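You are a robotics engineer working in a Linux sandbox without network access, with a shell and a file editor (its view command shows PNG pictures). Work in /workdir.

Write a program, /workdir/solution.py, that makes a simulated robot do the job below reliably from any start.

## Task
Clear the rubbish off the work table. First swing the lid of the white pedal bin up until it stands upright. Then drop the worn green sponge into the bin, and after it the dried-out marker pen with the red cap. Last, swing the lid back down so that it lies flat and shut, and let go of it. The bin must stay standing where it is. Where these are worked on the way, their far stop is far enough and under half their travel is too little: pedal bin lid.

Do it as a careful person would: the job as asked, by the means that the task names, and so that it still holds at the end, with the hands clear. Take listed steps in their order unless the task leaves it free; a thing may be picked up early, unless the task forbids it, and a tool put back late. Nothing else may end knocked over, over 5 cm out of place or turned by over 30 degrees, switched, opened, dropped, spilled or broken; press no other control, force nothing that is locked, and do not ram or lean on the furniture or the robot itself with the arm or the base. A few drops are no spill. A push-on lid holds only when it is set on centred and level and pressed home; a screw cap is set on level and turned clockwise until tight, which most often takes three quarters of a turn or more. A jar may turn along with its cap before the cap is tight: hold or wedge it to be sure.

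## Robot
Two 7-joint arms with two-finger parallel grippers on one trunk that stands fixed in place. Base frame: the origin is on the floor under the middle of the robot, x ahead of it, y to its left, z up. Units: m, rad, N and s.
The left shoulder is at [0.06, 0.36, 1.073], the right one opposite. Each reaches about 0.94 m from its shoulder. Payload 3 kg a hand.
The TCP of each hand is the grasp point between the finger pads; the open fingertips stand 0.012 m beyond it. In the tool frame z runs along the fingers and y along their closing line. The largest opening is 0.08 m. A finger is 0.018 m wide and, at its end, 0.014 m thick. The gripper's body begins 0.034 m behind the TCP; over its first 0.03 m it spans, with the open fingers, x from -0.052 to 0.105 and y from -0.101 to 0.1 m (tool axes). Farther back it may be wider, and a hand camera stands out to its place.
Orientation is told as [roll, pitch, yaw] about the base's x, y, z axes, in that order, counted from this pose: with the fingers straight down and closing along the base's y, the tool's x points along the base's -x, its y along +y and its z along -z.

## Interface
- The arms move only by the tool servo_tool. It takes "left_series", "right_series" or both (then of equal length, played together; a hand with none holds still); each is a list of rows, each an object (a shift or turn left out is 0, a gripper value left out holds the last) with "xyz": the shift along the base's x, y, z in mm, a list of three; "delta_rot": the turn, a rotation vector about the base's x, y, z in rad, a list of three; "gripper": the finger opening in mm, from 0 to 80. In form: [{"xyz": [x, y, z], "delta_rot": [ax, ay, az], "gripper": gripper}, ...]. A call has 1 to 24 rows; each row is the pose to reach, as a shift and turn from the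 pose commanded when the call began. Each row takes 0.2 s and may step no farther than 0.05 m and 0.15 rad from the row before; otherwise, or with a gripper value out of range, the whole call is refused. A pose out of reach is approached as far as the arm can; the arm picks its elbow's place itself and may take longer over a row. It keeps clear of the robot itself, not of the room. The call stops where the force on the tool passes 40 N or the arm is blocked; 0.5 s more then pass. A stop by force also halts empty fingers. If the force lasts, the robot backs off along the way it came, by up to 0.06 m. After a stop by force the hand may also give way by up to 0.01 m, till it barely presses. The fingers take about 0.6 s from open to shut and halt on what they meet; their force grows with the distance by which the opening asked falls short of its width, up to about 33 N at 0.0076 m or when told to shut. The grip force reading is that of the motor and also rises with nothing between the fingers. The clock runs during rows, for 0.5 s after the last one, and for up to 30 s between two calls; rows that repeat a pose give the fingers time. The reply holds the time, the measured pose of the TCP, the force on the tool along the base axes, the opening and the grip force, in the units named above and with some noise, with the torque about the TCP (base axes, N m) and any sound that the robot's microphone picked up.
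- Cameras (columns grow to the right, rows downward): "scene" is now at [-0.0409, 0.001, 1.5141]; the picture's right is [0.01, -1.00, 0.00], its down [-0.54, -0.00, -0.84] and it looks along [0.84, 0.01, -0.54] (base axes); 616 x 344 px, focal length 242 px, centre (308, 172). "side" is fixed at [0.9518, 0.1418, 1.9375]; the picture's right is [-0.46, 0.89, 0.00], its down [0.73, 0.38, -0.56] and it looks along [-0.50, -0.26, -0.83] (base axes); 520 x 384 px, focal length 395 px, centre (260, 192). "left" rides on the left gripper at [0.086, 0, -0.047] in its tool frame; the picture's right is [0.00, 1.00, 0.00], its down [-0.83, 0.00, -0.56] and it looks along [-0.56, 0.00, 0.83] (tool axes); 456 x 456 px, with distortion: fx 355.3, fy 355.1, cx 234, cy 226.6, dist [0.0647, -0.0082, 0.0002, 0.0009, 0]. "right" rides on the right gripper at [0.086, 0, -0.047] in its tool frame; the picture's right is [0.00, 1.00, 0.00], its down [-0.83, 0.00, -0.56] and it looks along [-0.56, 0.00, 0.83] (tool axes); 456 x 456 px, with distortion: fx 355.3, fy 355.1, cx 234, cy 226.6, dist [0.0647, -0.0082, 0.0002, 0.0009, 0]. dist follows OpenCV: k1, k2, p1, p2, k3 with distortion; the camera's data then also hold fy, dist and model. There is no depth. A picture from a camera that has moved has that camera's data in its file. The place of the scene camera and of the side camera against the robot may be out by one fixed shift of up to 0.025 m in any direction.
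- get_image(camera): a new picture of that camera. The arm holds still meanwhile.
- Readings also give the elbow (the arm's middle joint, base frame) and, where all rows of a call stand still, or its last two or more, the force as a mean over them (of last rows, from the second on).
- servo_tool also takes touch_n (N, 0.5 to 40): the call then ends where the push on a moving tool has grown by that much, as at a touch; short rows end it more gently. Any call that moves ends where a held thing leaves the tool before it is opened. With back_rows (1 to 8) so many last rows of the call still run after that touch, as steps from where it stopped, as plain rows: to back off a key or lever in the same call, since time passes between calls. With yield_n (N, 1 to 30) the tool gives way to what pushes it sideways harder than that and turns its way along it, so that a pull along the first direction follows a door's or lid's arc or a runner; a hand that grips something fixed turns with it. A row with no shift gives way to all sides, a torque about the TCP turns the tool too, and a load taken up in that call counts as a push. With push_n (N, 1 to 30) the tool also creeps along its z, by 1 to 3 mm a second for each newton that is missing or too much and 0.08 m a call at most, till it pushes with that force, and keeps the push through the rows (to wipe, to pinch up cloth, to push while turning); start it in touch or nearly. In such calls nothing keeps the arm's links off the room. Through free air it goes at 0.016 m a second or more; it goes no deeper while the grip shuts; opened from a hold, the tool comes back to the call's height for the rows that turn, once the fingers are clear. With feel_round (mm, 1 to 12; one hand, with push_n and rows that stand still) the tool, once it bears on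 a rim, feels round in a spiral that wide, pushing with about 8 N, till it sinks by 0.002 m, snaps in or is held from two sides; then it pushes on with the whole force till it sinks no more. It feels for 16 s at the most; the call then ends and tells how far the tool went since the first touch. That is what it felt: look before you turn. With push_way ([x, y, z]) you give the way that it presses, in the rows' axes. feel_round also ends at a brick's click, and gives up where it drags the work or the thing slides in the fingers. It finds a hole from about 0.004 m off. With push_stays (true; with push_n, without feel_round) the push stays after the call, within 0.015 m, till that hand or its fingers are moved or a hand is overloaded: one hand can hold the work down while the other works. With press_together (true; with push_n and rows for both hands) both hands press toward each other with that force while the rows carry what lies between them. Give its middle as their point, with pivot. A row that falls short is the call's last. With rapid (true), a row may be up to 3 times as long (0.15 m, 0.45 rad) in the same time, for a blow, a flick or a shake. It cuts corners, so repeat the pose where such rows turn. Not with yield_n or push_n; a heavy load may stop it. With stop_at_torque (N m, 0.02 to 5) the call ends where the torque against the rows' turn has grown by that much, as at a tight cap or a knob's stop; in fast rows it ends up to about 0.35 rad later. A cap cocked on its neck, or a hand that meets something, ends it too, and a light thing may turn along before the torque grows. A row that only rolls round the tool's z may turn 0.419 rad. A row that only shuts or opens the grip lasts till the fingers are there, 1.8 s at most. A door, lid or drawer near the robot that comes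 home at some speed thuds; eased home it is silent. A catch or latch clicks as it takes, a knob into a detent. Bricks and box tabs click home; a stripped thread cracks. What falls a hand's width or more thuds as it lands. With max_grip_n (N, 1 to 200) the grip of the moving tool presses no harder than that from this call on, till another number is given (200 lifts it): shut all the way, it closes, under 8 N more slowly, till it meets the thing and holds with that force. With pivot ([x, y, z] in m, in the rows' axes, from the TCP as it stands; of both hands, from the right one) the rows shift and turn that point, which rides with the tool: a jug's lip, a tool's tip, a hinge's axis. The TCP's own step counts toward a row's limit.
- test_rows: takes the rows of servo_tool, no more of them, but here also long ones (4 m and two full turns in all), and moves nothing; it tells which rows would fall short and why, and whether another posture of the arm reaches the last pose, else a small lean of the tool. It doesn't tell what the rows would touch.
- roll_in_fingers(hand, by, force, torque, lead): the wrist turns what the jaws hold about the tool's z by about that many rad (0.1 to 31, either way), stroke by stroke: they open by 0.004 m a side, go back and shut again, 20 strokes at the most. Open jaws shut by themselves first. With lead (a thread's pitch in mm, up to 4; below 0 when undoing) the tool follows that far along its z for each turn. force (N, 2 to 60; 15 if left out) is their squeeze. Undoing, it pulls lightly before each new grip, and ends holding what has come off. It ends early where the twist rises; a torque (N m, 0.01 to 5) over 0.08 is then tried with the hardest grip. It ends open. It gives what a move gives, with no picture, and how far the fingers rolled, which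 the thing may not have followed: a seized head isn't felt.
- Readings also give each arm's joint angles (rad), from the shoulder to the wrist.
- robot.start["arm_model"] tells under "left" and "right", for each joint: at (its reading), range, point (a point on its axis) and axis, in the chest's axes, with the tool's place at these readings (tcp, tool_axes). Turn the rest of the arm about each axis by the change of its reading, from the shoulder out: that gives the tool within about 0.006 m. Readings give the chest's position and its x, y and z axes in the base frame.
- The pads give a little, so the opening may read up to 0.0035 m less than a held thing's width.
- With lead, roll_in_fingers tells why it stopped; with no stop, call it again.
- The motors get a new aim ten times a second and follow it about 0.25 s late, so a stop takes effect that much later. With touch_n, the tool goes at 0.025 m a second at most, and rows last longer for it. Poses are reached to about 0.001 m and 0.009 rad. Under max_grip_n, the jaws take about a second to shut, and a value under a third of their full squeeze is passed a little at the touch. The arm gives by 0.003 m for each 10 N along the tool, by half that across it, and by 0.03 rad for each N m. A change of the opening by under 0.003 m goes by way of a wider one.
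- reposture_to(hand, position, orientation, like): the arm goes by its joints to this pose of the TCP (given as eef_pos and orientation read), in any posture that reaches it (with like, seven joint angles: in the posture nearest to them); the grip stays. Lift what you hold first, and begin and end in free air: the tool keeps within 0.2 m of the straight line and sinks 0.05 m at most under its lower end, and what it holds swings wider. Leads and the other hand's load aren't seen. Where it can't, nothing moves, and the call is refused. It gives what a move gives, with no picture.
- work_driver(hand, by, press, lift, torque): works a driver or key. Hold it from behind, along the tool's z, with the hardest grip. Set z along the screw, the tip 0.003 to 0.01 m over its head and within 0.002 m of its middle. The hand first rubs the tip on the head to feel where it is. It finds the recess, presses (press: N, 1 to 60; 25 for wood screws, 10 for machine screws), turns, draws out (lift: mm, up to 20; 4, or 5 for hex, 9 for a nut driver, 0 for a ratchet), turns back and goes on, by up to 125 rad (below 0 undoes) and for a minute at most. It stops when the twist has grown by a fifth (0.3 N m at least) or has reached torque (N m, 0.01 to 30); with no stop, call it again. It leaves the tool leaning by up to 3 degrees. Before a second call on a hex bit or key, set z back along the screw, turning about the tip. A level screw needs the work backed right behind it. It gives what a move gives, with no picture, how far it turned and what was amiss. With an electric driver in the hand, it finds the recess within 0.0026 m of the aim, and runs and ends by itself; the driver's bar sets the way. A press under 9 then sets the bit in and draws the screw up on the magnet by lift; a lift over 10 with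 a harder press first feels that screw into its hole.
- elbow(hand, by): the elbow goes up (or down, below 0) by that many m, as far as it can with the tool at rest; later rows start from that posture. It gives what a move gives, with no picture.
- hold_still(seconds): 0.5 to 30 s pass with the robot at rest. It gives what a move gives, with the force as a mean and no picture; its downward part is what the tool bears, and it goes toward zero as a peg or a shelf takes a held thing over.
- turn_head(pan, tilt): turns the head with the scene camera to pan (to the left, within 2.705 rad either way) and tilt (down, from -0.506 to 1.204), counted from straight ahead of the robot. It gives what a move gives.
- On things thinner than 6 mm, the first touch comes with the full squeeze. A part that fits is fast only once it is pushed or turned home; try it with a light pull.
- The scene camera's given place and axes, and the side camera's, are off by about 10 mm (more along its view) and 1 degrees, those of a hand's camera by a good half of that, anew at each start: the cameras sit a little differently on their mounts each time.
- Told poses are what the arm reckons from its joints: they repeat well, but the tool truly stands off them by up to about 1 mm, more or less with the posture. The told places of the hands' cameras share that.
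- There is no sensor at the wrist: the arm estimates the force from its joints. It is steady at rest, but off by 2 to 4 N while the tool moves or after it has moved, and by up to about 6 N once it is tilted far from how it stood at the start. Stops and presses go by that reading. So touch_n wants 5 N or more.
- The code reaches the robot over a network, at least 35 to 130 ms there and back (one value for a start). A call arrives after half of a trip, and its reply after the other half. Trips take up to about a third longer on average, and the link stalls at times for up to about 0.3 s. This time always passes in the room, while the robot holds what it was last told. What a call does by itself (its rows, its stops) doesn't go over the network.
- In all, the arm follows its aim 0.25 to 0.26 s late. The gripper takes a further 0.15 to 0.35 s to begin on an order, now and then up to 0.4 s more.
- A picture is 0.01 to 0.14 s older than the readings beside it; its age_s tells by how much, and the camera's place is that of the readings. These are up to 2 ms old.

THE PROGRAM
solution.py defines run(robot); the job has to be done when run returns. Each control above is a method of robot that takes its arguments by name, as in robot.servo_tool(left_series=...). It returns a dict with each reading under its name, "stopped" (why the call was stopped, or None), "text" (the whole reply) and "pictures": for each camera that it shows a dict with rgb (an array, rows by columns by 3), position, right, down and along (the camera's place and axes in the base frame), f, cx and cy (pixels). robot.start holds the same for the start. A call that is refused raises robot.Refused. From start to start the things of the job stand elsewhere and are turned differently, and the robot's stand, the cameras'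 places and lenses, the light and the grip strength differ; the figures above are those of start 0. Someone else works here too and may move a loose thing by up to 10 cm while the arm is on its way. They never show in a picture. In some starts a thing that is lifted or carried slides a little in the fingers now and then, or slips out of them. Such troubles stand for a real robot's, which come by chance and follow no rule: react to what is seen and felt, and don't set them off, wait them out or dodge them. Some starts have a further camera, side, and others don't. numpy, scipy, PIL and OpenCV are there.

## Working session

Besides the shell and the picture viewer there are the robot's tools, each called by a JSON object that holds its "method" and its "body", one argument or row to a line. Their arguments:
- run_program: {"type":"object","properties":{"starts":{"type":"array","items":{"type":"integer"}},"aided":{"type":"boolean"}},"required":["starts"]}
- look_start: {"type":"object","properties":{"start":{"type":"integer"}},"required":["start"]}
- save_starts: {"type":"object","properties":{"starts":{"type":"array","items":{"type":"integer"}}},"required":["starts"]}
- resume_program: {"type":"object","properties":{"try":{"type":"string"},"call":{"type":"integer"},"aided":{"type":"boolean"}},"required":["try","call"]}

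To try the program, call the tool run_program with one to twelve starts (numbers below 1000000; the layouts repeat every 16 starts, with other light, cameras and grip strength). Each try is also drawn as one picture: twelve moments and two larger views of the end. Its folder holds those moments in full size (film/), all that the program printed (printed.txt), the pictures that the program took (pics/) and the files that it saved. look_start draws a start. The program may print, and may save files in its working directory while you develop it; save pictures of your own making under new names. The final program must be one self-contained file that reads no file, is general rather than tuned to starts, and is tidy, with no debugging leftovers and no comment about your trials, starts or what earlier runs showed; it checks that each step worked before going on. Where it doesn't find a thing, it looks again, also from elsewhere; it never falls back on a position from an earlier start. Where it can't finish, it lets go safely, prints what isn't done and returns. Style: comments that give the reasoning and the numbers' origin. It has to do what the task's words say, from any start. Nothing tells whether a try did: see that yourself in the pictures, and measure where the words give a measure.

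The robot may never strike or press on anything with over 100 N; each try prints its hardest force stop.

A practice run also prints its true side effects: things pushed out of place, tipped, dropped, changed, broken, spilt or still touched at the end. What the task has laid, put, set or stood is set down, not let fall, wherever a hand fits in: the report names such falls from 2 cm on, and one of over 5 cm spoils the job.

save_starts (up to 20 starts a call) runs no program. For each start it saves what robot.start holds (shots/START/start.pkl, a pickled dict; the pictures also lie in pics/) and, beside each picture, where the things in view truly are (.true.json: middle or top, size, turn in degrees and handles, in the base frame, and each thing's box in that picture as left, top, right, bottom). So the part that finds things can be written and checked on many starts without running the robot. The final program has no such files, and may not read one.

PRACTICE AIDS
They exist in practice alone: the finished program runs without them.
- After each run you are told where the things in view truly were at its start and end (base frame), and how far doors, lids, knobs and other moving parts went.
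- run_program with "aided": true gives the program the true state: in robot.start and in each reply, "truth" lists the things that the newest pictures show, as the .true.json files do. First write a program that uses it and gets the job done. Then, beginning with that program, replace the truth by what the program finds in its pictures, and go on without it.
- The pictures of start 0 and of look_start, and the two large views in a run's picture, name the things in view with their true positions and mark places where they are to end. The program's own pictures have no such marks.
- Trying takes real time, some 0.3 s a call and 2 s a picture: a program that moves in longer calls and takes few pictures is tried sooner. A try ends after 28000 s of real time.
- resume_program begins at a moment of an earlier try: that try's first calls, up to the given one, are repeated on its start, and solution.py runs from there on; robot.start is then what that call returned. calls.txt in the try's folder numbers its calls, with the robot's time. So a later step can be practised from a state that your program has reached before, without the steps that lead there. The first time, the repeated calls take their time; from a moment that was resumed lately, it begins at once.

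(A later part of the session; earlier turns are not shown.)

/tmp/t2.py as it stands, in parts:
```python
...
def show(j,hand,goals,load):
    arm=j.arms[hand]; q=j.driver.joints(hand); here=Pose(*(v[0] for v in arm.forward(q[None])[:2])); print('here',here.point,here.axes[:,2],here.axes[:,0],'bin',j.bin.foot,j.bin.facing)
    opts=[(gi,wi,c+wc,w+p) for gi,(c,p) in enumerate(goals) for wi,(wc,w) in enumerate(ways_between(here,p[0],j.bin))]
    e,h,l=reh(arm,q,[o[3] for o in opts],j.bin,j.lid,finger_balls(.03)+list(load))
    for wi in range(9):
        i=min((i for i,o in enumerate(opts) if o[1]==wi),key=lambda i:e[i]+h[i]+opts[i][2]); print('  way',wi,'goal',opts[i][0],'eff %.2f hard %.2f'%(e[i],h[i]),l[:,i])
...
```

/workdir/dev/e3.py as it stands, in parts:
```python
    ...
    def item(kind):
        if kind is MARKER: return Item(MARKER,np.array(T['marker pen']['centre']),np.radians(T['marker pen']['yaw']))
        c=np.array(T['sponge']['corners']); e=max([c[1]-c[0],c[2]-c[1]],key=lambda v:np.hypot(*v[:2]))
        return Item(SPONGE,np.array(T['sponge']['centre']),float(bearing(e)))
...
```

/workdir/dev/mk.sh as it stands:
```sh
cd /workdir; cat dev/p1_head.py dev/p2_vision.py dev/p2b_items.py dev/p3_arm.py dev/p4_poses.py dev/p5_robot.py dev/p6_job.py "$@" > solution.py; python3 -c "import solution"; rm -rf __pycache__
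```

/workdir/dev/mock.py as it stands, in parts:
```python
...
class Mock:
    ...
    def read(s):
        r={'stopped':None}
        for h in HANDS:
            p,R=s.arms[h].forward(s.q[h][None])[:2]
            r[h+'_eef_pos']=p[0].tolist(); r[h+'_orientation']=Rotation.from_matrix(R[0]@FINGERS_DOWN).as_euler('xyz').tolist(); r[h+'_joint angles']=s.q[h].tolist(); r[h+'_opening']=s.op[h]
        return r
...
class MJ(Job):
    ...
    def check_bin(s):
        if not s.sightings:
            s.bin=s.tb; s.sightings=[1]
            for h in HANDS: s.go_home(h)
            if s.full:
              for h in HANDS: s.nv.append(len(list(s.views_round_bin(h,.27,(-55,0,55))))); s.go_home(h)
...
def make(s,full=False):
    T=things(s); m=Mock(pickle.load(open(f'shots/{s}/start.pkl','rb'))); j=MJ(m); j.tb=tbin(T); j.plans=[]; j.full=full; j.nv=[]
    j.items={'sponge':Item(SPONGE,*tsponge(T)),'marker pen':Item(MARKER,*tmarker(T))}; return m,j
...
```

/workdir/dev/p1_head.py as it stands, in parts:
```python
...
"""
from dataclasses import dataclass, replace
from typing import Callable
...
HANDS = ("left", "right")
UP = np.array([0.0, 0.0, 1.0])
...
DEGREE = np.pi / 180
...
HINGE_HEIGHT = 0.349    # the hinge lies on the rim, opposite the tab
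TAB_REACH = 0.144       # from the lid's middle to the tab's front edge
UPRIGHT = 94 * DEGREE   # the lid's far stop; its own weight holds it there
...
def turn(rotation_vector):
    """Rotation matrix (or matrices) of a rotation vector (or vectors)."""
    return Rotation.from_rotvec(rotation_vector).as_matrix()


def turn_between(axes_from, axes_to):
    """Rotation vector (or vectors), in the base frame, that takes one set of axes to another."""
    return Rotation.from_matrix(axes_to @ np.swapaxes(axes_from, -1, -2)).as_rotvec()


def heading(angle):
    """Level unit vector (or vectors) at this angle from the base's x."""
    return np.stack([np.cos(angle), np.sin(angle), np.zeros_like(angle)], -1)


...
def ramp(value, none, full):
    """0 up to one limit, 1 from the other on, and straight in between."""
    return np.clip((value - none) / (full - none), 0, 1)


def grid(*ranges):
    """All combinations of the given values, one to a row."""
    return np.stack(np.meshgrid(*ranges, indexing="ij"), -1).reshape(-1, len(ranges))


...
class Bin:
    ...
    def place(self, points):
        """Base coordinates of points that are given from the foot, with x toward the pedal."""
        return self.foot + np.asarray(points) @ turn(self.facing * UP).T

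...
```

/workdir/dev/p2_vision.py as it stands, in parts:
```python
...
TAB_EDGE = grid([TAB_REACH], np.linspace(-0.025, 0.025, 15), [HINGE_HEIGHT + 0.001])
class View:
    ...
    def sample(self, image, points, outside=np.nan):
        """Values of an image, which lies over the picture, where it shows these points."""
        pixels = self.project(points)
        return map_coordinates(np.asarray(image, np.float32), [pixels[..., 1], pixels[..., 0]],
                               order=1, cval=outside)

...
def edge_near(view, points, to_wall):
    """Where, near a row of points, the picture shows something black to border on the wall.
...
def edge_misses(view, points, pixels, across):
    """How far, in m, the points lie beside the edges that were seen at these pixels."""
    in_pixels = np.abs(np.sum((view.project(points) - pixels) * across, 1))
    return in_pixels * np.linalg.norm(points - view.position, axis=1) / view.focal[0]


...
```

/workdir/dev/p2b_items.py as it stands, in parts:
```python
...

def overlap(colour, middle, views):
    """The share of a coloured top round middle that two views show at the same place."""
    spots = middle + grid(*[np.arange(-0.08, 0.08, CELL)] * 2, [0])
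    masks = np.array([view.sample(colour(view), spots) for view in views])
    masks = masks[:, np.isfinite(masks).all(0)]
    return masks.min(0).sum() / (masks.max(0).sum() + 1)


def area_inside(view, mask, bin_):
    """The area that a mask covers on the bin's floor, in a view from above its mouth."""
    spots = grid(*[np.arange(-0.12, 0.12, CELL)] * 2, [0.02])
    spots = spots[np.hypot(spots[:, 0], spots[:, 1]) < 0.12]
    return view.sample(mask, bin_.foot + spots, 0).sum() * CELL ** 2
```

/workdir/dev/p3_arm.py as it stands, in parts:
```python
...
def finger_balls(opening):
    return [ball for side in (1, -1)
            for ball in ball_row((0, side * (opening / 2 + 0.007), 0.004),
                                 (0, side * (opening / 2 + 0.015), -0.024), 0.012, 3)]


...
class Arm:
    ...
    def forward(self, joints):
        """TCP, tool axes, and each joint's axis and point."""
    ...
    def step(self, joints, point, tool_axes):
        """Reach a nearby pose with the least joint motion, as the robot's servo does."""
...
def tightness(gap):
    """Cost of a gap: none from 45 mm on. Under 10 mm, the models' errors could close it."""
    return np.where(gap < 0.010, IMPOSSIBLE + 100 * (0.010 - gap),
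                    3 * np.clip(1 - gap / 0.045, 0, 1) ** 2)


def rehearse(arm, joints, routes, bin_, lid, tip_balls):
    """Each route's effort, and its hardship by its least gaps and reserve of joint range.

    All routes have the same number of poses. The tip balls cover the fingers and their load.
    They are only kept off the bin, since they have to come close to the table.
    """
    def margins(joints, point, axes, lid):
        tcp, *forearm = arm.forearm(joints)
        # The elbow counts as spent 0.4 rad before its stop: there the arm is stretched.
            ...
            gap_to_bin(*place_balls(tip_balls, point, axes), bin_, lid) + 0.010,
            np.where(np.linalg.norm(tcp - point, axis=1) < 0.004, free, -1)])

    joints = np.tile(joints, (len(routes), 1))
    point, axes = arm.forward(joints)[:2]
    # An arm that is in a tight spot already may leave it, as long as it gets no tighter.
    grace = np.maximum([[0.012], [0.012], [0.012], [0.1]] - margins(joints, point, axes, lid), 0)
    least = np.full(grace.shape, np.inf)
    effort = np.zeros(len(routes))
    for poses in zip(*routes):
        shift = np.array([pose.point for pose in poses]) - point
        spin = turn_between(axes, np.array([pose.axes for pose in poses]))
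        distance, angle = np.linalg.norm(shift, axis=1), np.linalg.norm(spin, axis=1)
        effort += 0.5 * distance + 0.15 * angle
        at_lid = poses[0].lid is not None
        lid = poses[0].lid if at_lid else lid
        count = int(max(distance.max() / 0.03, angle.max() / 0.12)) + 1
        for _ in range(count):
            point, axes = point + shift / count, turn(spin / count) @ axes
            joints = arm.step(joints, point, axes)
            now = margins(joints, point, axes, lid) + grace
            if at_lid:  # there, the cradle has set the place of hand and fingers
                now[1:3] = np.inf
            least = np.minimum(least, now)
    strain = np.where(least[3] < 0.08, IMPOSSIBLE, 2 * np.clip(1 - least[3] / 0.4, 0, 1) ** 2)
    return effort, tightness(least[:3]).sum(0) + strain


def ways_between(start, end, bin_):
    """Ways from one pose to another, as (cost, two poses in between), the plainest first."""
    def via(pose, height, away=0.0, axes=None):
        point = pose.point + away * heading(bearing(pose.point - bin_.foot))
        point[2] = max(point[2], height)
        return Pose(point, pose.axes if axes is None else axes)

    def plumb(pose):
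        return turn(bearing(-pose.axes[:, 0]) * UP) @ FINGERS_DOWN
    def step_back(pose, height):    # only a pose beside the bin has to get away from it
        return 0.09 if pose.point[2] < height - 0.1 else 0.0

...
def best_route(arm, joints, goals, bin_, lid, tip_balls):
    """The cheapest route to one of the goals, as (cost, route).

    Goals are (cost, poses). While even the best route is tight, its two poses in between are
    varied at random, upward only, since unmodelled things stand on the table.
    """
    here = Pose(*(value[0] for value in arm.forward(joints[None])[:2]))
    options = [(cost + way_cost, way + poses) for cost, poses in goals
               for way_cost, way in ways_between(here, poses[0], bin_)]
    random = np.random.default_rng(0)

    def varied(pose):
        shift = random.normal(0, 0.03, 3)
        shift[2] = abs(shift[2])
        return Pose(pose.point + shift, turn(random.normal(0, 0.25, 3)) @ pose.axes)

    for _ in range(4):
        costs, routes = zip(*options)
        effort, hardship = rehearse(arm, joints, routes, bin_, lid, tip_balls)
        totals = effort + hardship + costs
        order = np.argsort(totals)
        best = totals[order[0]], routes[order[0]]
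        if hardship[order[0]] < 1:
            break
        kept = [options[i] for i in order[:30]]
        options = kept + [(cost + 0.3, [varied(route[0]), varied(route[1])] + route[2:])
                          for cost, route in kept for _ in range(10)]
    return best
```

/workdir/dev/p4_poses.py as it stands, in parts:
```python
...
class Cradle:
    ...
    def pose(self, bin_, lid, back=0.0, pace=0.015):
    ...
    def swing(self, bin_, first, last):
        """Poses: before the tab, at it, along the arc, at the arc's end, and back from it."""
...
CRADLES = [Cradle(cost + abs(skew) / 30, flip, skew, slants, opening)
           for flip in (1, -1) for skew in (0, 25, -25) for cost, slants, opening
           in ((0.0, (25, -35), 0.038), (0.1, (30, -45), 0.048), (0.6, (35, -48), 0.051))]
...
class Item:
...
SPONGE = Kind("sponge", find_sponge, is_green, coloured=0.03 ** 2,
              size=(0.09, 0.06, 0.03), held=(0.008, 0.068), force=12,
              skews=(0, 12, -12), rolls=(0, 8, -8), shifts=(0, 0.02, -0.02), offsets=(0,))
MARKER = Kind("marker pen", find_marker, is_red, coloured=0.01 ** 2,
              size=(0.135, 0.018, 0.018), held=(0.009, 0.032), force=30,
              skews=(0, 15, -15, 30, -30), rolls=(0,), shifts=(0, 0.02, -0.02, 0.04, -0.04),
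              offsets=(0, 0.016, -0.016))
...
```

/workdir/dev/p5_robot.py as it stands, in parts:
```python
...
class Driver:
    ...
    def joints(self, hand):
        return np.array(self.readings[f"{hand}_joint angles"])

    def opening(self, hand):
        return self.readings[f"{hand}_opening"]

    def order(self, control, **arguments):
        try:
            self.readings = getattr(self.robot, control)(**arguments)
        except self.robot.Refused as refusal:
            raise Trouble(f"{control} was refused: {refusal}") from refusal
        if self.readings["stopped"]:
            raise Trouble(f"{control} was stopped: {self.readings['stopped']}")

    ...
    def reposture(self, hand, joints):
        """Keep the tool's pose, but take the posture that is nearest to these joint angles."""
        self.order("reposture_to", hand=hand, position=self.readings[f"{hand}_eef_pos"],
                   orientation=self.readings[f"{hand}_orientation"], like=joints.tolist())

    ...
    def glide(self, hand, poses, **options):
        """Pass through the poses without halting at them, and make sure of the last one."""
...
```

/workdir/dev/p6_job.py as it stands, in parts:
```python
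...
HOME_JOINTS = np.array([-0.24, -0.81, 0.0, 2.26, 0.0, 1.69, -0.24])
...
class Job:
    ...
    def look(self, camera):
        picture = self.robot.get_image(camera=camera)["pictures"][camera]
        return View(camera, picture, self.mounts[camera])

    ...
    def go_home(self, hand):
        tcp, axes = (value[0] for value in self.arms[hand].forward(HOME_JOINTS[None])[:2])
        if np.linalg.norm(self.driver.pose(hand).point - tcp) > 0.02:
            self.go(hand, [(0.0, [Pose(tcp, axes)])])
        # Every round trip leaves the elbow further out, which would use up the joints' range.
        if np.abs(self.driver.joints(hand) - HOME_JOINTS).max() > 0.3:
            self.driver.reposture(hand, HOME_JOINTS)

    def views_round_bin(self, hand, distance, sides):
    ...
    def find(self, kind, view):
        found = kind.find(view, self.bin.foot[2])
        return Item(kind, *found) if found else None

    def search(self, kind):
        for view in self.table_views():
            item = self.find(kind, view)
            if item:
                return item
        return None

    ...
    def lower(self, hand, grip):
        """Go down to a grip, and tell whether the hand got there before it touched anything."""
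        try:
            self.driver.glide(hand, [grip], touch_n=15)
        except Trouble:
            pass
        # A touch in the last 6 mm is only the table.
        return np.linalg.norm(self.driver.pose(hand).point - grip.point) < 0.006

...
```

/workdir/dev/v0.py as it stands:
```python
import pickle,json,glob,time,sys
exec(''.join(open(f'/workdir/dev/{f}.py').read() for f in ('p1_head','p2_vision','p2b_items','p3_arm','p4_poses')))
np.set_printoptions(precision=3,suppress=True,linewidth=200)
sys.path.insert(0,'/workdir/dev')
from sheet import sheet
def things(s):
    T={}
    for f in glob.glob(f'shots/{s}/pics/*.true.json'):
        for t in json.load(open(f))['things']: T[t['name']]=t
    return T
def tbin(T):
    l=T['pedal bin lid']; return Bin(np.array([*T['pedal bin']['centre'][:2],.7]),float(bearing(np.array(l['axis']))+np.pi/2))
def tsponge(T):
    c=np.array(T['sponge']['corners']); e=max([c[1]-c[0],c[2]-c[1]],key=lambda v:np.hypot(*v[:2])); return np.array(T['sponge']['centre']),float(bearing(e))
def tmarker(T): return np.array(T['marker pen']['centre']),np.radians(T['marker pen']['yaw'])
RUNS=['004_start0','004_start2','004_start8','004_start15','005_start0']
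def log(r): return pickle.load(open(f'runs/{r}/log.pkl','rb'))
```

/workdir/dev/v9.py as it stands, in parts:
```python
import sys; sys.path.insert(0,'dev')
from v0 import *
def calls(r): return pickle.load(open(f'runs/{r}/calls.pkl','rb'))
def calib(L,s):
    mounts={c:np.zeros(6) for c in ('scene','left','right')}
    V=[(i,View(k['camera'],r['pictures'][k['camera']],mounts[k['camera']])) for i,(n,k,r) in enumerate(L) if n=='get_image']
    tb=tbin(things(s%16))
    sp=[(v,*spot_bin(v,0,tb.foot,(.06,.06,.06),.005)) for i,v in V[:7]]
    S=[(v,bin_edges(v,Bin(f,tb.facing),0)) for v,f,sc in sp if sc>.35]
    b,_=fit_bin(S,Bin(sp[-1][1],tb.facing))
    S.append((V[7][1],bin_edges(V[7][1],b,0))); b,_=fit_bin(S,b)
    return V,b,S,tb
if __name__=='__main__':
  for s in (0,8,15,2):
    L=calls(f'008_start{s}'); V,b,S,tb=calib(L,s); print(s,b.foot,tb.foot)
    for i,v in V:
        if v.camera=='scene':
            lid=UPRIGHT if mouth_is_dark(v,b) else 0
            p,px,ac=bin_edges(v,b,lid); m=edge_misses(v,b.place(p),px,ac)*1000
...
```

```bash
cd /workdir && python3 - <<'E'
p='dev/p3_arm.py'; s=open(p).read()
s=s.replace("if hardship[order[0]] < 1:","if best[0] - effort[order[0]] < 0.8:")
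s=s.replace('''    effort = np.zeros(len(routes))
''','''    effort, twist = np.zeros((2, len(routes)))
''')
s=s.replace('''            least = np.minimum(least, now)
''','''            least, twist = np.minimum(least, now), np.maximum(twist, np.abs(joints[:, 2]))
''')
s=s.replace('''    return effort, tightness''','''    # An upper arm that rolls past a quarter turn comes home in a posture that is far from the
    # resting one, and the way between the two cannot be rehearsed.
    effort += ramp(twist, 1.3, 1.8)
    return effort, tightness''')
s=s.replace("return 0.09 if pose.point[2]","return 0.12 if pose.point[2]")
open(p,'w').write(s)
E
OMP_NUM_THREADS=1 OPENBLAS_NUM_THREADS=1 python3 dev/mock.py
```

```text
 0 sw:r1.3 re:r0.4 ca:r0.7/1.16 re:l0.6 ca:l0.5/1.16 sw:l1.0 | flips 0 q3 1.2 t139 cpu6 
 1 sw:l1.1 re:r0.5 ca:r0.7/1.16 re:l0.4 ca:l0.4/1.16 sw:l1.0 | flips 0 q3 1.3 t138 cpu6 
 2 sw:l1.3 re:r1.4 ca:r2.4/1.40 re:l0.4 ca:l0.5/1.16 sw:l1.0 | flips 0 q3 1.2 t145 cpu8 
 3 sw:r1.1 re:r0.4 ca:r0.6/1.16 re:l0.3 ca:l0.5/1.16 sw:r1.0 | flips 0 q3 1.2 t147 cpu6 
 4 sw:l2.0 go:l1.8 re:r0.7 ca:r0.8/1.16 re:l0.5 ca:l0.5/1.16 sw:l1.2 | flips 1 q3 2.6 t144 cpu8 
 5 sw:r1.1 re:r0.4 ca:r0.6/1.16 re:l1.7 ca:l0.5/1.17 sw:l1.0 | flips 0 q3 1.1 t137 cpu7 
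 6 sw:r1.1 re:r1.3 ca:r1.9/1.19 re:l0.4 ca:l1.0/1.22 sw:r1.0 | flips 0 q3 1.3 t145 cpu10 
 7 sw:r1.5 re:r0.4 ca:r0.6/1.16 re:l0.5 ca:l0.5/1.16 sw:r1.6 | flips 0 q3 1.1 t145 cpu8 
 8 sw:l1.0 re:r0.5 ca:r2.1/1.41 re:l1.0 ca:l1.5/1.17 sw:l1.1 | flips 0 q3 0.9 t146 cpu10 
 9 sw:l1.1 re:r0.4 ca:r0.7/1.16 re:l0.6 ca:l1.0/1.16 sw:r1.0 | flips 0 q3 1.3 t138 cpu6 
10 sw:r1.1 re:r2.9 ca:r1.7/1.18 re:l1.2 ca:l0.9/1.16 sw:l1.1 | flips 0 q3 1.2 t141 cpu7 
11 sw:r1.1 re:r0.4 ca:r0.7/1.16 re:l1.4 ca:l0.9/1.16 sw:r1.0 | flips 0 q3 1.3 t143 cpu6 
12 sw:r1.5 re:r0.4 ca:r0.6/1.16 re:l0.5 ca:l0.5/1.16 sw:l1.2 | flips 0 q3 1.4 t145 cpu5 
13 sw:r1.7 re:r0.6 ca:r0.9/1.16 re:l0.9 ca:l0.6/1.16 sw:l1.0 | flips 0 q3 1.1 t138 cpu7 
14 sw:r1.6 re:r0.7 ca:r0.9/1.16 re:l0.6 ca:l0.6/1.16 sw:l1.0 | flips 0 q3 1.3 t139 cpu5 
15 sw:r0.7 re:r0.4 ca:r0.7/1.16 re:l0.4 ca:l2.6/1.39 sw:r0.8 | flips 0 q3 1.0 t142 cpu10 
```

```bash
cd /workdir && cat > /tmp/t3.py <<'E'
import sys; sys.path.insert(0,'dev')
from mock import *
src=open('dev/p3_arm.py').read()
f=src[src.index('def rehearse'):src.index('def ways_between')].replace('def rehearse','def reh').replace('return effort, tightness(least[:3]).sum(0) + strain','return effort, tightness(least[:3]).sum(0) + strain, least')
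exec(f)
for s in (0,4,7,12,13,14):
    m,j=make(s); j.check_bin(); print(s,j.bin.foot,np.degrees(j.bin.facing).round())
    sw=[(c.cost,c.swing(j.bin,0,UPRIGHT)) for c in CRADLES]
    for h in HANDS:
        c,r=best_route(j.arms[h],j.driver.joints(h),sw,j.bin,0,finger_balls(.08)); cr=next(k for k,(_,p) in zip(CRADLES,sw) if p[-1] is r[-1])
        e,hh,l=reh(j.arms[h],j.driver.joints(h),[r],j.bin,0,finger_balls(.08))
        q=j.driver.joints(h)[None]; p,R=j.arms[h].forward(q)[:2]; Q=[]
        for k in r:
            w=turn_between(R,k.axes[None]); d=k.point-p
            for i in range(6): p,R=p+d/6,turn(w/6)@R; q=j.arms[h].step(q,p,R); Q.append(q[0])
        Q=np.array(Q)
        print('   ',h,'%.2f'%c,cr.flip,cr.skew,cr.slants,e,l[:,0],Q.min(0).round(1),Q.max(0).round(1))
E
python3 /tmp/t3.py
```

```text
0 [ 0.6  -0.05  0.7 ] 180.0
    left 1.81 1 0 (30, -45) [1.374] [0.139 0.078 0.048 0.432] [-0.7 -0.9  0.   0.9 -1.2  0.2 -0.7] [0.3 0.7 1.4 2.5 0.2 1.7 0.1]
    right 1.25 -1 0 (30, -45) [0.796] [0.138 0.078 0.048 0.231] [-0.6 -1.   0.   1.3 -0.8 -0.1 -0.8] [ 0.1  0.4  1.2  2.8 -0.   1.6 -0.2]
4 [ 0.569 -0.086  0.7  ] 182.0
    left 1.95 1 0 (30, -45) [1.855] [0.139 0.078 0.048 0.427] [-1.9 -1.   0.1  1.  -0.4  0.3 -1. ] [ 0.1 -0.3  2.2  2.6  0.2  1.6 -0.1]
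    right 2.11 1 0 (30, -45) [1.227] [0.136 0.078 0.048 0.204] [-1.5 -1.5  0.1  1.5  0.1  0.4 -0.1] [-0.3 -0.8  1.5  2.8  1.6  1.7  1.6]
7 [ 0.6 -0.1  0.7] 180.0
    left 2.56 1 0 (35, -48) [1.038] [0.14  0.078 0.047 0.176] [-0.4 -0.9 -0.   0.7 -1.5  0.7 -0.7] [0.3 0.9 1.3 2.3 0.3 1.7 0.4]
    right 1.45 -1 0 (30, -45) [0.84] [0.139 0.078 0.048 0.219] [-0.6 -1.  -0.2  1.5 -1.1 -0.2 -1. ] [ 0.4  0.2  1.1  2.8 -0.1  1.7  0.3]
12 [0.65 0.   0.7 ] 180.0
    left 1.53 1 0 (30, -45) [1.144] [0.139 0.078 0.048 0.279] [-0.8 -0.9  0.   0.8 -1.2  0.  -0.8] [ 0.1  0.8  1.5  2.5  0.   1.7 -0. ]
    right 1.51 -1 0 (30, -45) [1.141] [0.139 0.078 0.048 0.284] [-0.8 -0.9  0.   0.8 -1.2  0.  -0.8] [ 0.1  0.8  1.5  2.5  0.   1.7 -0. ]
13 [ 0.55 -0.1   0.7 ] 180.0
    left 1.96 1 0 (30, -45) [1.862] [0.139 0.078 0.048 0.41 ] [-1.8 -1.   0.1  1.1 -0.4  0.3 -1. ] [ 0.1 -0.3  2.2  2.6  0.2  1.6 -0.1]
    right 1.67 -1 25 (25, -35) [0.814] [0.145 0.084 0.054 0.359] [-0.1 -1.  -0.1  1.  -1.   0.8 -0.8] [ 0.3  0.5  1.1  2.7 -0.1  1.8  0.3]
14 [ 0.55 -0.05  0.7 ] 180.0
    left 1.97 1 0 (30, -45) [1.839] [0.138 0.078 0.048 0.347] [-1.8 -1.1  0.   1.3 -0.5  0.2 -1. ] [ 0.1 -0.2  2.1  2.7  0.1  1.6 -0.1]
    right 1.55 -1 0 (30, -45) [0.793] [0.138 0.078 0.048 0.17 ] [-0.3 -1.1  0.   1.6 -0.6  0.  -0.8] [ 0.2  0.2  1.2  2.9 -0.   1.6 -0.3]
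```

```bash
cd /workdir && python3 - <<'E'
p='dev/p3_arm.py'; s=open(p).read()
s=s.replace('''    effort, twist = np.zeros((2, len(routes)))
''','''    effort = np.zeros(len(routes))
''')
s=s.replace('''            least, twist = np.minimum(least, now), np.maximum(twist, np.abs(joints[:, 2]))
''','''            least = np.minimum(least, now)
''')
s=s.replace('''    # An upper arm that rolls past a quarter turn comes home in a posture that is far from the
    # resting one, and the way between the two cannot be rehearsed.
    effort += ramp(twist, 1.3, 1.8)
''','')
open(p,'w').write(s)
p='dev/p6_job.py'; s=open(p).read()
s=s.replace('''            self.driver.reposture(hand, HOME_JOINTS)
''','''            with suppress(Trouble):     # routes can be rehearsed from any other posture too
                self.driver.reposture(hand, HOME_JOINTS)
''')
s=s.replace('''        try:
            self.driver.glide(hand, [grip], touch_n=15)
        except Trouble:
            pass
''','''        with suppress(Trouble):
            self.driver.glide(hand, [grip], touch_n=15)
''')
open(p,'w').write(s)
p='dev/p1_head.py'; s=open(p).read()
s=s.replace("from dataclasses","from contextlib import suppress\nfrom dataclasses")
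open(p,'w').write(s)
E
cat > dev/dbg.py <<'E'


import pickle as _pickle
class _Rec:
    def __init__(s,robot): s._r=robot; s.start=robot.start; s.Refused=robot.Refused; s.log=[('start',{},robot.start)]; s.t=0
    def __getattr__(s,n):
        def f(**k):
            r=getattr(s._r,n)(**k); s.log.append((n,k,r)); s.t=r.get('t',s.t)
            h=[l for l in r['text'].split('\n') if 'heard' in l]
            if h or r['stopped']: print('   [%d t=%.0f]'%(len(s.log)-1,s.t),n,h,(r['stopped'] or '')[:110])
            return r
        return f
def _wrap(o,n,show=lambda a,r:r):
    g=getattr(o,n) if not isinstance(o,dict) else o[n]
    def f(*a,**k):
        r=g(*a,**k); x=show(a,r)
        if x is not None: print('  [%d] %s'%(len(_R.log)-1,n),x)
        return r
    if isinstance(o,dict): o[n]=f
    else: setattr(o,n,f)
np.set_printoptions(precision=4,suppress=True,linewidth=200)
G=globals()
_wrap(G,'fit_bin',lambda a,r:'%s %.1f %.2f'%(r[0].foot,np.degrees(r[0].facing),r[1]) if len(a[0])>7 or r[1]<.9 else None)
_wrap(G,'best_route',lambda a,r:'%.2f top %.2f'%(r[0],max(p.point[2] for p in r[1])) if 2<r[0]<100 else None)
for _n in ('stands_there','lies_flat'): _wrap(G,_n,lambda a,r:None if r else r)
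_wrap(G,'area_inside',lambda a,r:'%.4f'%r if r<.0006 else None)
_wrap(G,'overlap',lambda a,r:'%.2f'%r)
_wrap(Job,'find',lambda a,r:'%s %s %s %.0f'%(a[1].name[:6],a[2].camera[0],r.centre[:2],np.degrees(r.yaw)) if r else None)
_wrap(Job,'lead_tab',lambda a,r:(a[1],a[2].flip,a[2].skew,a[2].slants) if a[2].skew or a[2].cost>.2 else None)
_wrap(Job,'holds',lambda a,r:None if r else a[0].driver.opening(a[1]))
_run=run
def run(robot):
    global _R
    _R=_Rec(robot)
    try: _run(_R)
    finally: _pickle.dump(_R.log,open('calls.pkl','wb'))
E
sh dev/mk.sh dev/dbg.py; df -h /workdir | tail -1; du -sh runs
```

```text
/dev/vda        252G  1.8G   80G   3% /
338M	runs
```

{"method": "run_program", "body": {
  "starts": [1,3,4,5,6,7]
}}

```text
start 1: the program ran to its end; ended at 217 s after 134 calls; force stops 0; side effects: none; picture: runs/009_start1/film.png
truly, at the start (base frame, m): pedal bin lid middle [0.599, 0.0, 1.063], turned to -0.0 degrees (shut 0.0, open 94.0); sponge middle [0.559, -0.299, 0.716]; pedal bin middle [0.6, 0.0, 0.872], turned -90.0 degrees; marker pen middle [0.584, 0.28, 0.709], turned 146.0 degrees
truly, at the end (base frame, m): pedal bin lid middle [0.599, 0.0, 1.063], turned to -0.0 degrees (shut 0.0, open 94.0); sponge middle [0.618, -0.023, 0.74]; pedal bin middle [0.6, 0.0, 0.872], turned -90.0 degrees; marker pen middle [0.556, -0.022, 0.734], turned 93.0 degrees
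truly, parts that move: pedal bin lid turns from 0 (shut) to 94 (open) degrees: -0 at the start, -0 to 94 on the way, -0 at the end; pedal turns from 0 (shut) to 6 (open) degrees: -0 at the start, -0 to -0 on the way, -0 at the end; kitchen scale tare button slides from 0 (shut) to 2 (open) mm: -0 at the start, -0 to -0 on the way, -0 at the end
  [46] fit_bin [0.6001 0.0008 0.701 ] 180.2 0.99
  [62] find sponge r [ 0.5592 -0.2986] 120
  [66] find sponge r [ 0.5614 -0.3005] 120
  [68] overlap 0.79
   [75 t=118] servo_tool ['heard: thud'] 
  [84] find marker l [0.5831 0.2793] 326
  [88] find marker l [0.5846 0.2791] 326
  [90] overlap 0.00
  [95] find marker l [0.5547 0.1931] 333
  [99] find marker l [0.5563 0.1933] 333
  [101] overlap 0.50
   [108 t=165] servo_tool ['heard: thud'] 
Done: the sponge and the marker pen are in the bin, and its lid is shut.

start 3: the program ran to its end; ended at 219 s after 122 calls; force stops 0; side effects: none; picture: runs/009_start3/film.png
truly, at the start (base frame, m): pedal bin lid middle [0.599, -0.05, 1.063], turned to -0.0 degrees (shut 0.0, open 94.0); sponge middle [0.586, -0.383, 0.716]; pedal bin middle [0.6, -0.05, 0.872], turned -90.0 degrees; marker pen middle [0.526, 0.246, 0.709], turned -171.0 degrees
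truly, at the end (base frame, m): pedal bin lid middle [0.6, -0.05, 1.063], turned to -0.0 degrees (shut 0.0, open 94.0); sponge middle [0.617, -0.032, 0.74]; pedal bin middle [0.601, -0.05, 0.872], turned -90.0 degrees; marker pen middle [0.577, -0.08, 0.734], turned 153.0 degrees
truly, parts that move: pedal bin lid turns from 0 (shut) to 94 (open) degrees: -0 at the start, -0 to 94 on the way, -0 at the end; pedal turns from 0 (shut) to 6 (open) degrees: -0 at the start, -0 to -0 on the way, -0 at the end; kitchen scale tare button slides from 0 (shut) to 2 (open) mm: -0 at the start, -0 to -0 on the way, -0 at the end
  [45] fit_bin [ 0.6007 -0.05    0.6991] 180.1 0.99
  [61] find sponge r [ 0.5866 -0.3848] 30
  [65] find sponge r [ 0.5881 -0.3812] 30
  [67] overlap 0.85
   [74 t=127] servo_tool ['heard: thud'] 
  [83] find marker l [0.5254 0.2463] 9
  [87] find marker l [0.5266 0.2448] 8
  [89] overlap 0.70
   [96 t=166] servo_tool ['heard: thud'] 
Done: the sponge and the marker pen are in the bin, and its lid is shut.

start 4: the program ran to its end; ended at 224 s after 139 calls; force stops 0; side effects: none; picture: runs/009_start4/film.png
truly, at the start (base frame, m): pedal bin lid middle [0.568, -0.086, 1.063], turned to -0.0 degrees (shut 0.0, open 94.0); sponge middle [0.689, -0.362, 0.716]; pedal bin middle [0.569, -0.086, 0.872], turned -88.0 degrees; marker pen middle [0.509, 0.155, 0.709], turned -72.0 degrees
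truly, at the end (base frame, m): pedal bin lid middle [0.568, -0.086, 1.063], turned to -0.0 degrees (shut 0.0, open 94.0); sponge middle [0.545, -0.104, 0.74]; pedal bin middle [0.569, -0.086, 0.872], turned -87.0 degrees; marker pen middle [0.494, -0.128, 0.733], turned -61.0 degrees
truly, parts that move: pedal bin lid turns from 0 (shut) to 94 (open) degrees: -0 at the start, -0 to 94 on the way, -0 at the end; pedal turns from 0 (shut) to 6 (open) degrees: -0 at the start, -0 to -0 on the way, -0 at the end; kitchen scale tare button slides from 0 (shut) to 2 (open) mm: -0 at the start, -0 to -0 on the way, -0 at the end
  [45] fit_bin [ 0.5689 -0.086   0.7026] 182.9 0.98
  [61] find sponge r [ 0.6893 -0.363 ] 61
  [65] find sponge r [ 0.6911 -0.3579] 62
  [69] find sponge r [ 0.6914 -0.3577] 61
  [71] overlap 0.06
   [78 t=120] servo_tool ['heard: thud'] 
  [87] find marker l [0.5089 0.1508] 107
  [87] best_route 2.08 top 1.39
  [91] find marker l [0.5142 0.1507] 108
  [95] find marker l [0.5138 0.1508] 108
   [96 t=148] servo_tool [] stopped in row 10 (left hand): the force on the tool changed by as much as was asked; the commanded pose now l
  [101] find marker l [0.5579 0.1242] 109
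  [105] find marker l [0.5578 0.1247] 109
  [107] overlap 0.38
   [114 t=175] servo_tool ['heard: thud'] 
Done: the sponge and the marker pen are in the bin, and its lid is shut.

start 5: the program ran to its end; ended at 254 s after 145 calls; force stops 0; side effects: none; picture: runs/009_start5/film.png
truly, at the start (base frame, m): pedal bin lid middle [0.599, -0.05, 1.063], turned to -0.0 degrees (shut 0.0, open 94.0); sponge middle [0.59, -0.393, 0.716]; pedal bin middle [0.6, -0.05, 0.872], turned -90.0 degrees; marker pen middle [0.642, 0.143, 0.709], turned 138.0 degrees
truly, at the end (base frame, m): pedal bin lid middle [0.599, -0.05, 1.063], turned to -0.0 degrees (shut 0.0, open 94.0); sponge middle [0.616, -0.044, 0.74]; pedal bin middle [0.6, -0.05, 0.872], turned -90.0 degrees; marker pen middle [0.537, -0.099, 0.732], turned 134.0 degrees
truly, parts that move: pedal bin lid turns from 0 (shut) to 94 (open) degrees: -0 at the start, -0 to 94 on the way, -0 at the end; pedal turns from 0 (shut) to 6 (open) degrees: -0 at the start, -0 to -0 on the way, -0 at the end; kitchen scale tare button slides from 0 (shut) to 2 (open) mm: -0 at the start, -0 to -0 on the way, -0 at the end
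  [45] fit_bin [ 0.5996 -0.0494  0.7008] 180.1 0.98
  [61] find sponge r [ 0.5923 -0.3922] 143
  [65] find sponge r [ 0.5907 -0.3927] 143
  [67] overlap 0.43
   [74 t=120] servo_tool ['heard: thud'] 
  [84] find marker l [0.6418 0.1393] 317
  [84] best_route 3.78 top 1.34
  [88] find marker l [0.6435 0.1418] 318
  [90] overlap 0.34
   [93 t=154] servo_tool [] stopped in row 1 (left hand): the held thing left the tool; the commanded pose is now the measured one
  [94] holds 0.0
Trying to drop the marker pen into the bin: servo_tool was stopped: stopped in row 1 (left hand): the held thing left the tool; the commanded pose is now the measured one.
  [106] area_inside 0.0000
  [107] find marker l [0.5883 0.1987] 315
  [111] find marker l [0.5883 0.2027] 315
  [113] overlap 0.80
   [120 t=202] servo_tool ['heard: thud'] 
Done: the sponge and the marker pen are in the bin, and its lid is shut.

start 6: the program ran to its end; ended at 214 s after 128 calls; force stops 0; side effects: none; picture: runs/009_start6/film.png
truly, at the start (base frame, m): pedal bin lid middle [0.649, -0.05, 1.063], turned to -0.0 degrees (shut 0.0, open 94.0); sponge middle [0.692, -0.263, 0.716]; pedal bin middle [0.65, -0.05, 0.872], turned -90.0 degrees; marker pen middle [0.757, 0.217, 0.709], turned -164.0 degrees
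truly, at the end (base frame, m): pedal bin lid middle [0.649, -0.05, 1.063], turned to -0.0 degrees (shut 0.0, open 94.0); sponge middle [0.659, -0.047, 0.74]; pedal bin middle [0.65, -0.05, 0.872], turned -90.0 degrees; marker pen middle [0.639, -0.046, 0.765], turned -178.0 degrees
truly, parts that move: pedal bin lid turns from 0 (shut) to 94 (open) degrees: -0 at the start, -0 to 94 on the way, -0 at the end; pedal turns from 0 (shut) to 6 (open) degrees: -0 at the start, -0 to -0 on the way, -0 at the end; kitchen scale tare button slides from 0 (shut) to 2 (open) mm: -0 at the start, -0 to -0 on the way, -0 at the end
  [46] fit_bin [ 0.6502 -0.05    0.6997] 180.5 0.99
  [62] find sponge r [ 0.69   -0.2625] 117
  [66] find sponge r [ 0.6916 -0.2642] 117
  [68] overlap 0.98
   [75 t=120] servo_tool ['heard: thud'] 
  [84] find marker l [0.7528 0.2158] 14
  [88] find marker l [0.7594 0.2169] 15
  [92] find marker l [0.7584 0.2174] 15
  [94] overlap 0.65
   [101 t=161] servo_tool ['heard: thud'] 
  [122] lies_flat False
Trying to shut the lid: the lid did not follow.
Done: the sponge and the marker pen are in the bin, and its lid is shut.

start 7: the program ran to its end; ended at 208 s after 122 calls; force stops 0; side effects: none; picture: runs/009_start7/film.png
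truly, at the start (base frame, m): pedal bin lid middle [0.599, -0.1, 1.063], turned to -0.0 degrees (shut 0.0, open 94.0); sponge middle [0.528, -0.365, 0.716]; pedal bin middle [0.6, -0.1, 0.872], turned -90.0 degrees; marker pen middle [0.558, 0.131, 0.709], turned 104.0 degrees
truly, at the end (base frame, m): pedal bin lid middle [0.599, -0.1, 1.063], turned to -0.0 degrees (shut 0.0, open 94.0); sponge middle [0.624, -0.097, 0.74]; pedal bin middle [0.6, -0.1, 0.872], turned -90.0 degrees; marker pen middle [0.57, -0.057, 0.751], turned 156.0 degrees
truly, parts that move: pedal bin lid turns from 0 (shut) to 94 (open) degrees: -0 at the start, -0 to 94 on the way, -0 at the end; pedal turns from 0 (shut) to 6 (open) degrees: -0 at the start, -0 to -0 on the way, -0 at the end; kitchen scale tare button slides from 0 (shut) to 2 (open) mm: -0 at the start, -0 to -0 on the way, -0 at the end
  [45] fit_bin [ 0.5991 -0.1004  0.6999] 182.2 0.99
  [61] find sponge r [ 0.5289 -0.3643] 47
  [65] find sponge r [ 0.5291 -0.3653] 47
  [67] overlap 0.75
   [74 t=117] servo_tool ['heard: thud'] 
  [83] find marker l [0.5565 0.1311] 285
  [83] best_route 2.08 top 1.40
  [87] find marker l [0.5554 0.1291] 284
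  [89] overlap 0.81
   [96 t=155] servo_tool ['heard: thud'] 
   [113 t=196] servo_tool ['heard: thud'] 
  [115] lead_tab ('left', 1, 25, (25, -35))
  [116] lies_flat False
Trying to shut the lid: the lid did not follow.
Done: the sponge and the marker pen are in the bin, and its lid is shut.
```

```bash
cd /workdir && cat dev/sheet.py; cat > dev/pk.py <<'E'
# sheet of the pictures taken at given calls: pk.py out run:call,call ...
import sys,pickle,cv2,numpy as np
ims=[]
for a in sys.argv[2:]:
    r,cs=a.split(':'); L=pickle.load(open(f'runs/{r}/calls.pkl','rb'))
    for c in cs.split(','):
        n,k,rep=L[int(c)]; im=np.ascontiguousarray(np.array(rep['pictures'][k['camera']]['rgb'],np.uint8)[...,::-1]); im=cv2.resize(im,(int(im.shape[1]*360/im.shape[0]),360),interpolation=cv2.INTER_AREA)
        cv2.putText(im,f'{r[4:]} {c}',(4,16),0,.55,(0,255,255),2); ims.append(im)
rows=[];cur=[]
for im in ims:
    if sum(i.shape[1] for i in cur)+im.shape[1]>1440: rows.append(cur); cur=[]
    cur.append(im)
rows.append(cur)
W=max(sum(i.shape[1] for i in r) for r in rows)
cv2.imwrite(sys.argv[1],np.vstack([np.pad(np.hstack(r),((0,0),(0,W-sum(i.shape[1] for i in r)),(0,0))) for r in rows]))
E
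python3 dev/pk.py /tmp/a.png 009_start4:69,71,105,107 009_start5:65,67,88,90 009_start1:99,101 009_start7:65,67
```

```text
import pickle,sys,numpy as np,cv2
def sheet(ims,cols,out,w=456,h=456):
    tiles=[]
    for name,im in ims:
        s=min(w/im.shape[1],h/im.shape[0]); im=cv2.resize(im,None,fx=s,fy=s,interpolation=cv2.INTER_AREA if s<1 else cv2.INTER_CUBIC)
        t=np.zeros((h,w,3),np.uint8); t[:im.shape[0],:im.shape[1]]=im[:h,:w]
        cv2.putText(t,name,(4,16),0,0.5,(255,255,0),1); tiles.append(t)
    while len(tiles)%cols: tiles.append(np.zeros((h,w,3),np.uint8))
    S=np.vstack([np.hstack(tiles[i:i+cols]) for i in range(0,len(tiles),cols)])
    cv2.imwrite(out,S[...,::-1])
if __name__=='__main__':
    L=pickle.load(open(sys.argv[1],'rb'))
    sheet([('%d %s %s'%(i,e['tag'],e['cam']),e['pic']['rgb']) for i,e in enumerate(L)],6,'/tmp/s.png',330,330)
```

View /tmp/a.png

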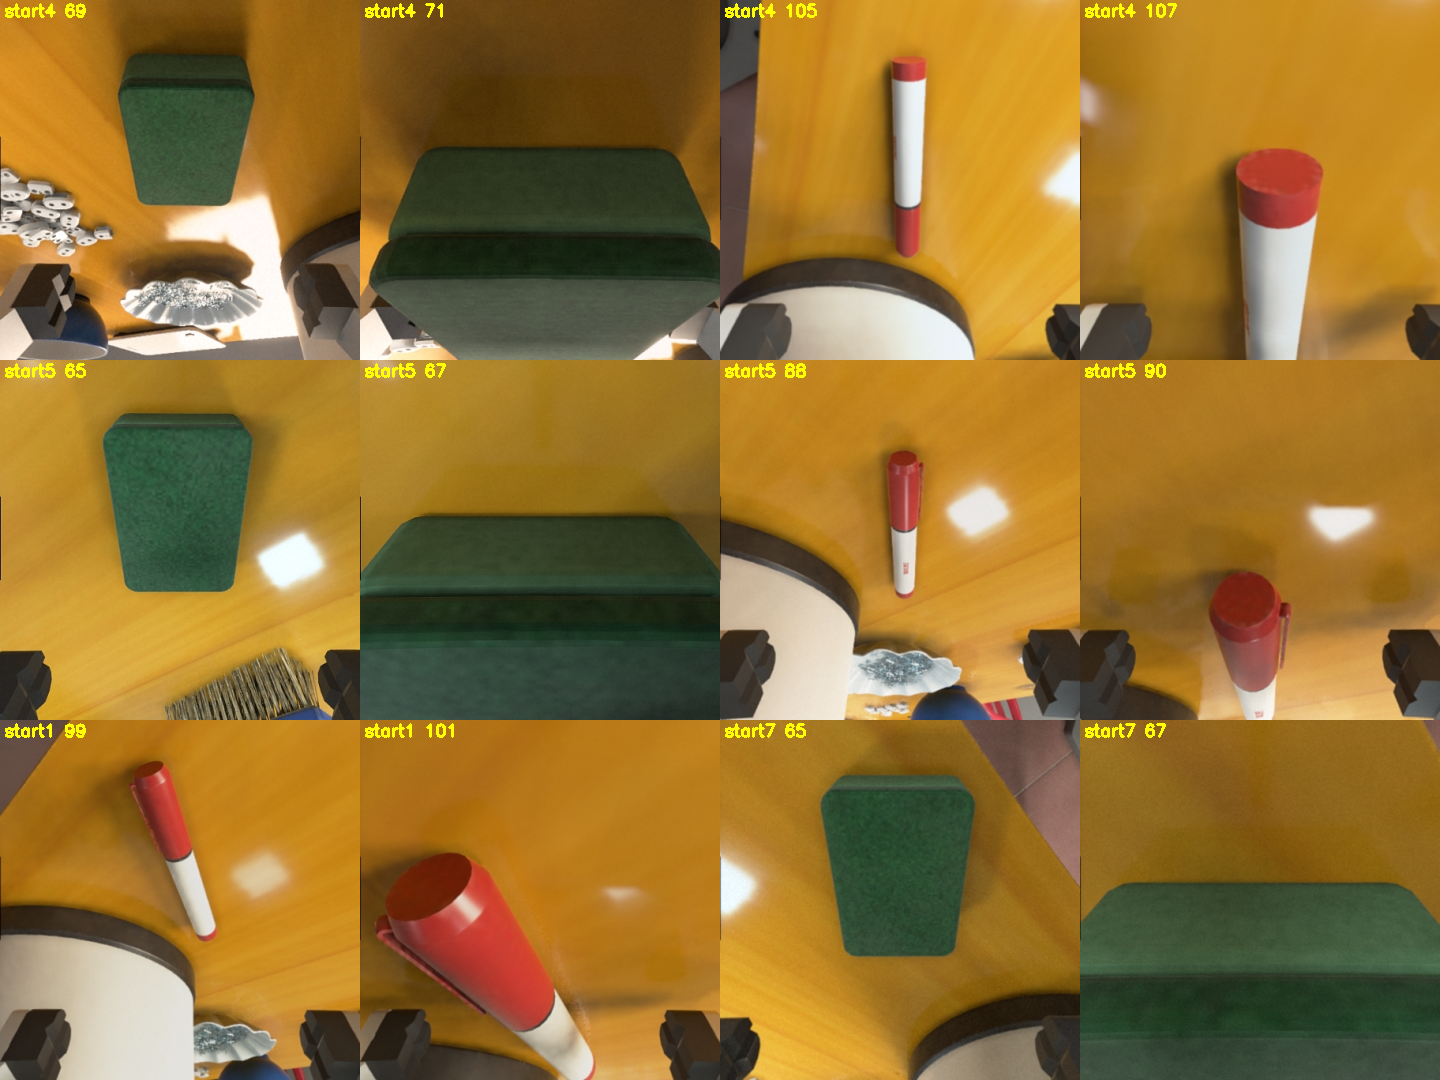

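```bash
cd /workdir && python3 - <<'E'
p='dev/p2b_items.py'; s=open(p).read()
old=s[s.index('def overlap'):s.index('def area_inside')]
new='''def still_lies(item, earlier, view):
    """Whether a view shows the item's body in its earlier colours rather than in the table's.

    This works from too close for the whole of it to be in the picture.
    """
    def tints(view, points):
        rgb = np.column_stack([view.sample(view.rgb[..., i], points) for i in range(3)])
        return rgb / (rgb.sum(1, keepdims=True) + 1)

    inner = grid(np.linspace(-0.4, 0.4, 17), (-0.2, 0, 0.2), (-0.3, 0.3)) * item.kind.size
    body = item.centre + inner @ turn(item.yaw * UP).T
    round_it = item.centre + 0.08 * heading(np.arange(0, 360, 10) * DEGREE)
    now, table = tints(view, body), np.nanmedian(tints(earlier, round_it), axis=0)
    lead = np.linalg.norm(now - table, axis=1) - np.linalg.norm(now - tints(earlier, body), axis=1)
    return np.sum(lead > 0) / np.sum(np.isfinite(lead))


'''
s=s.replace(old,new); open(p,'w').write(s)
E
cat > /tmp/t4.py <<'E'
import sys; sys.path.insert(0,'dev')
from v9 import *
import re,copy
for s in (1,3,4,5,6,7):
    L=calls(f'009_start{s}'); V,b,S,tb=calib(L,s); V=dict(V)
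    for l in open(f'runs/009_start{s}/printed.txt'):
        m=re.search(r'\[(\d+)\] overlap (.*)',l)
        if not m: continue
        i=int(m[1]); K=SPONGE if V[i].camera=='right' else MARKER
        it=Item(K,*K.find(V[i-2],b.foot[2])); o=[]
        for da,dc in ((-.06,0),(-.04,0),(-.025,0),(-.01,0),(.01,0),(.025,0),(.04,0),(.06,0),(0,.004),(0,-.004),(0,.02)):
            w=copy.copy(V[i]); w.position=w.position+da*heading(it.yaw)+dc*heading(it.yaw+np.pi/2); o.append(still_lies(it,V[i-2],w))
        print(s,i,K.name[:6],m[2],'-> %.2f'%still_lies(it,V[i-2],V[i]),np.round(o,2))
E
python3 /tmp/t4.py
```

```text
Traceback (most recent call last):
  File "/tmp/t4.py", line 5, in <module>
    L=calls(f'009_start{s}'); V,b,S,tb=calib(L,s); V=dict(V)
                                       ~~~~~^^^^^
  File "/workdir/dev/v9.py", line 10, in calib
    b,_=fit_bin(S,Bin(sp[-1][1],tb.facing))
        ~~~~~~~^^^^^^^^^^^^^^^^^^^^^^^^^^^^
TypeError: fit_bin() missing 1 required positional argument: 'height_error'
```

```bash
cd /workdir && python3 dev/pk.py /tmp/a.png 009_start6:46,122 009_start7:45,116 && cat > /tmp/t5.py <<'E'
import sys; sys.path.insert(0,'dev')
from v9 import *
import re,copy
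for r in ('008_start0','008_start8','008_start15','009_start1','009_start3','009_start4','009_start5','009_start6','009_start7'):
    s=int(r[9:]); L=calls(r); V,b,S,tb=calib(L,s)
    i,v=[x for x in V if x[1].camera!='scene'][-1]
    p=b.place(TAB_EDGE); px,ac,seen=edge_near(v,p,-UP); 
    print(r,i,v.camera,V[7][1].camera,'dz %.1f'%((b.foot-tb.foot)[2]*1000),(v.position-b.place([TAB_REACH,0,HINGE_HEIGHT])),seen.sum(),(1000*edge_misses(v,p,px,ac)).round(1)[::2])
E
python3 /tmp/t5.py
```

```text
Traceback (most recent call last):
  File "/tmp/t5.py", line 5, in <module>
    s=int(r[9:]); L=calls(r); V,b,S,tb=calib(L,s)
                                       ~~~~~^^^^^
  File "/workdir/dev/v9.py", line 10, in calib
    b,_=fit_bin(S,Bin(sp[-1][1],tb.facing))
        ~~~~~~~^^^^^^^^^^^^^^^^^^^^^^^^^^^^
TypeError: fit_bin() missing 1 required positional argument: 'height_error'
```

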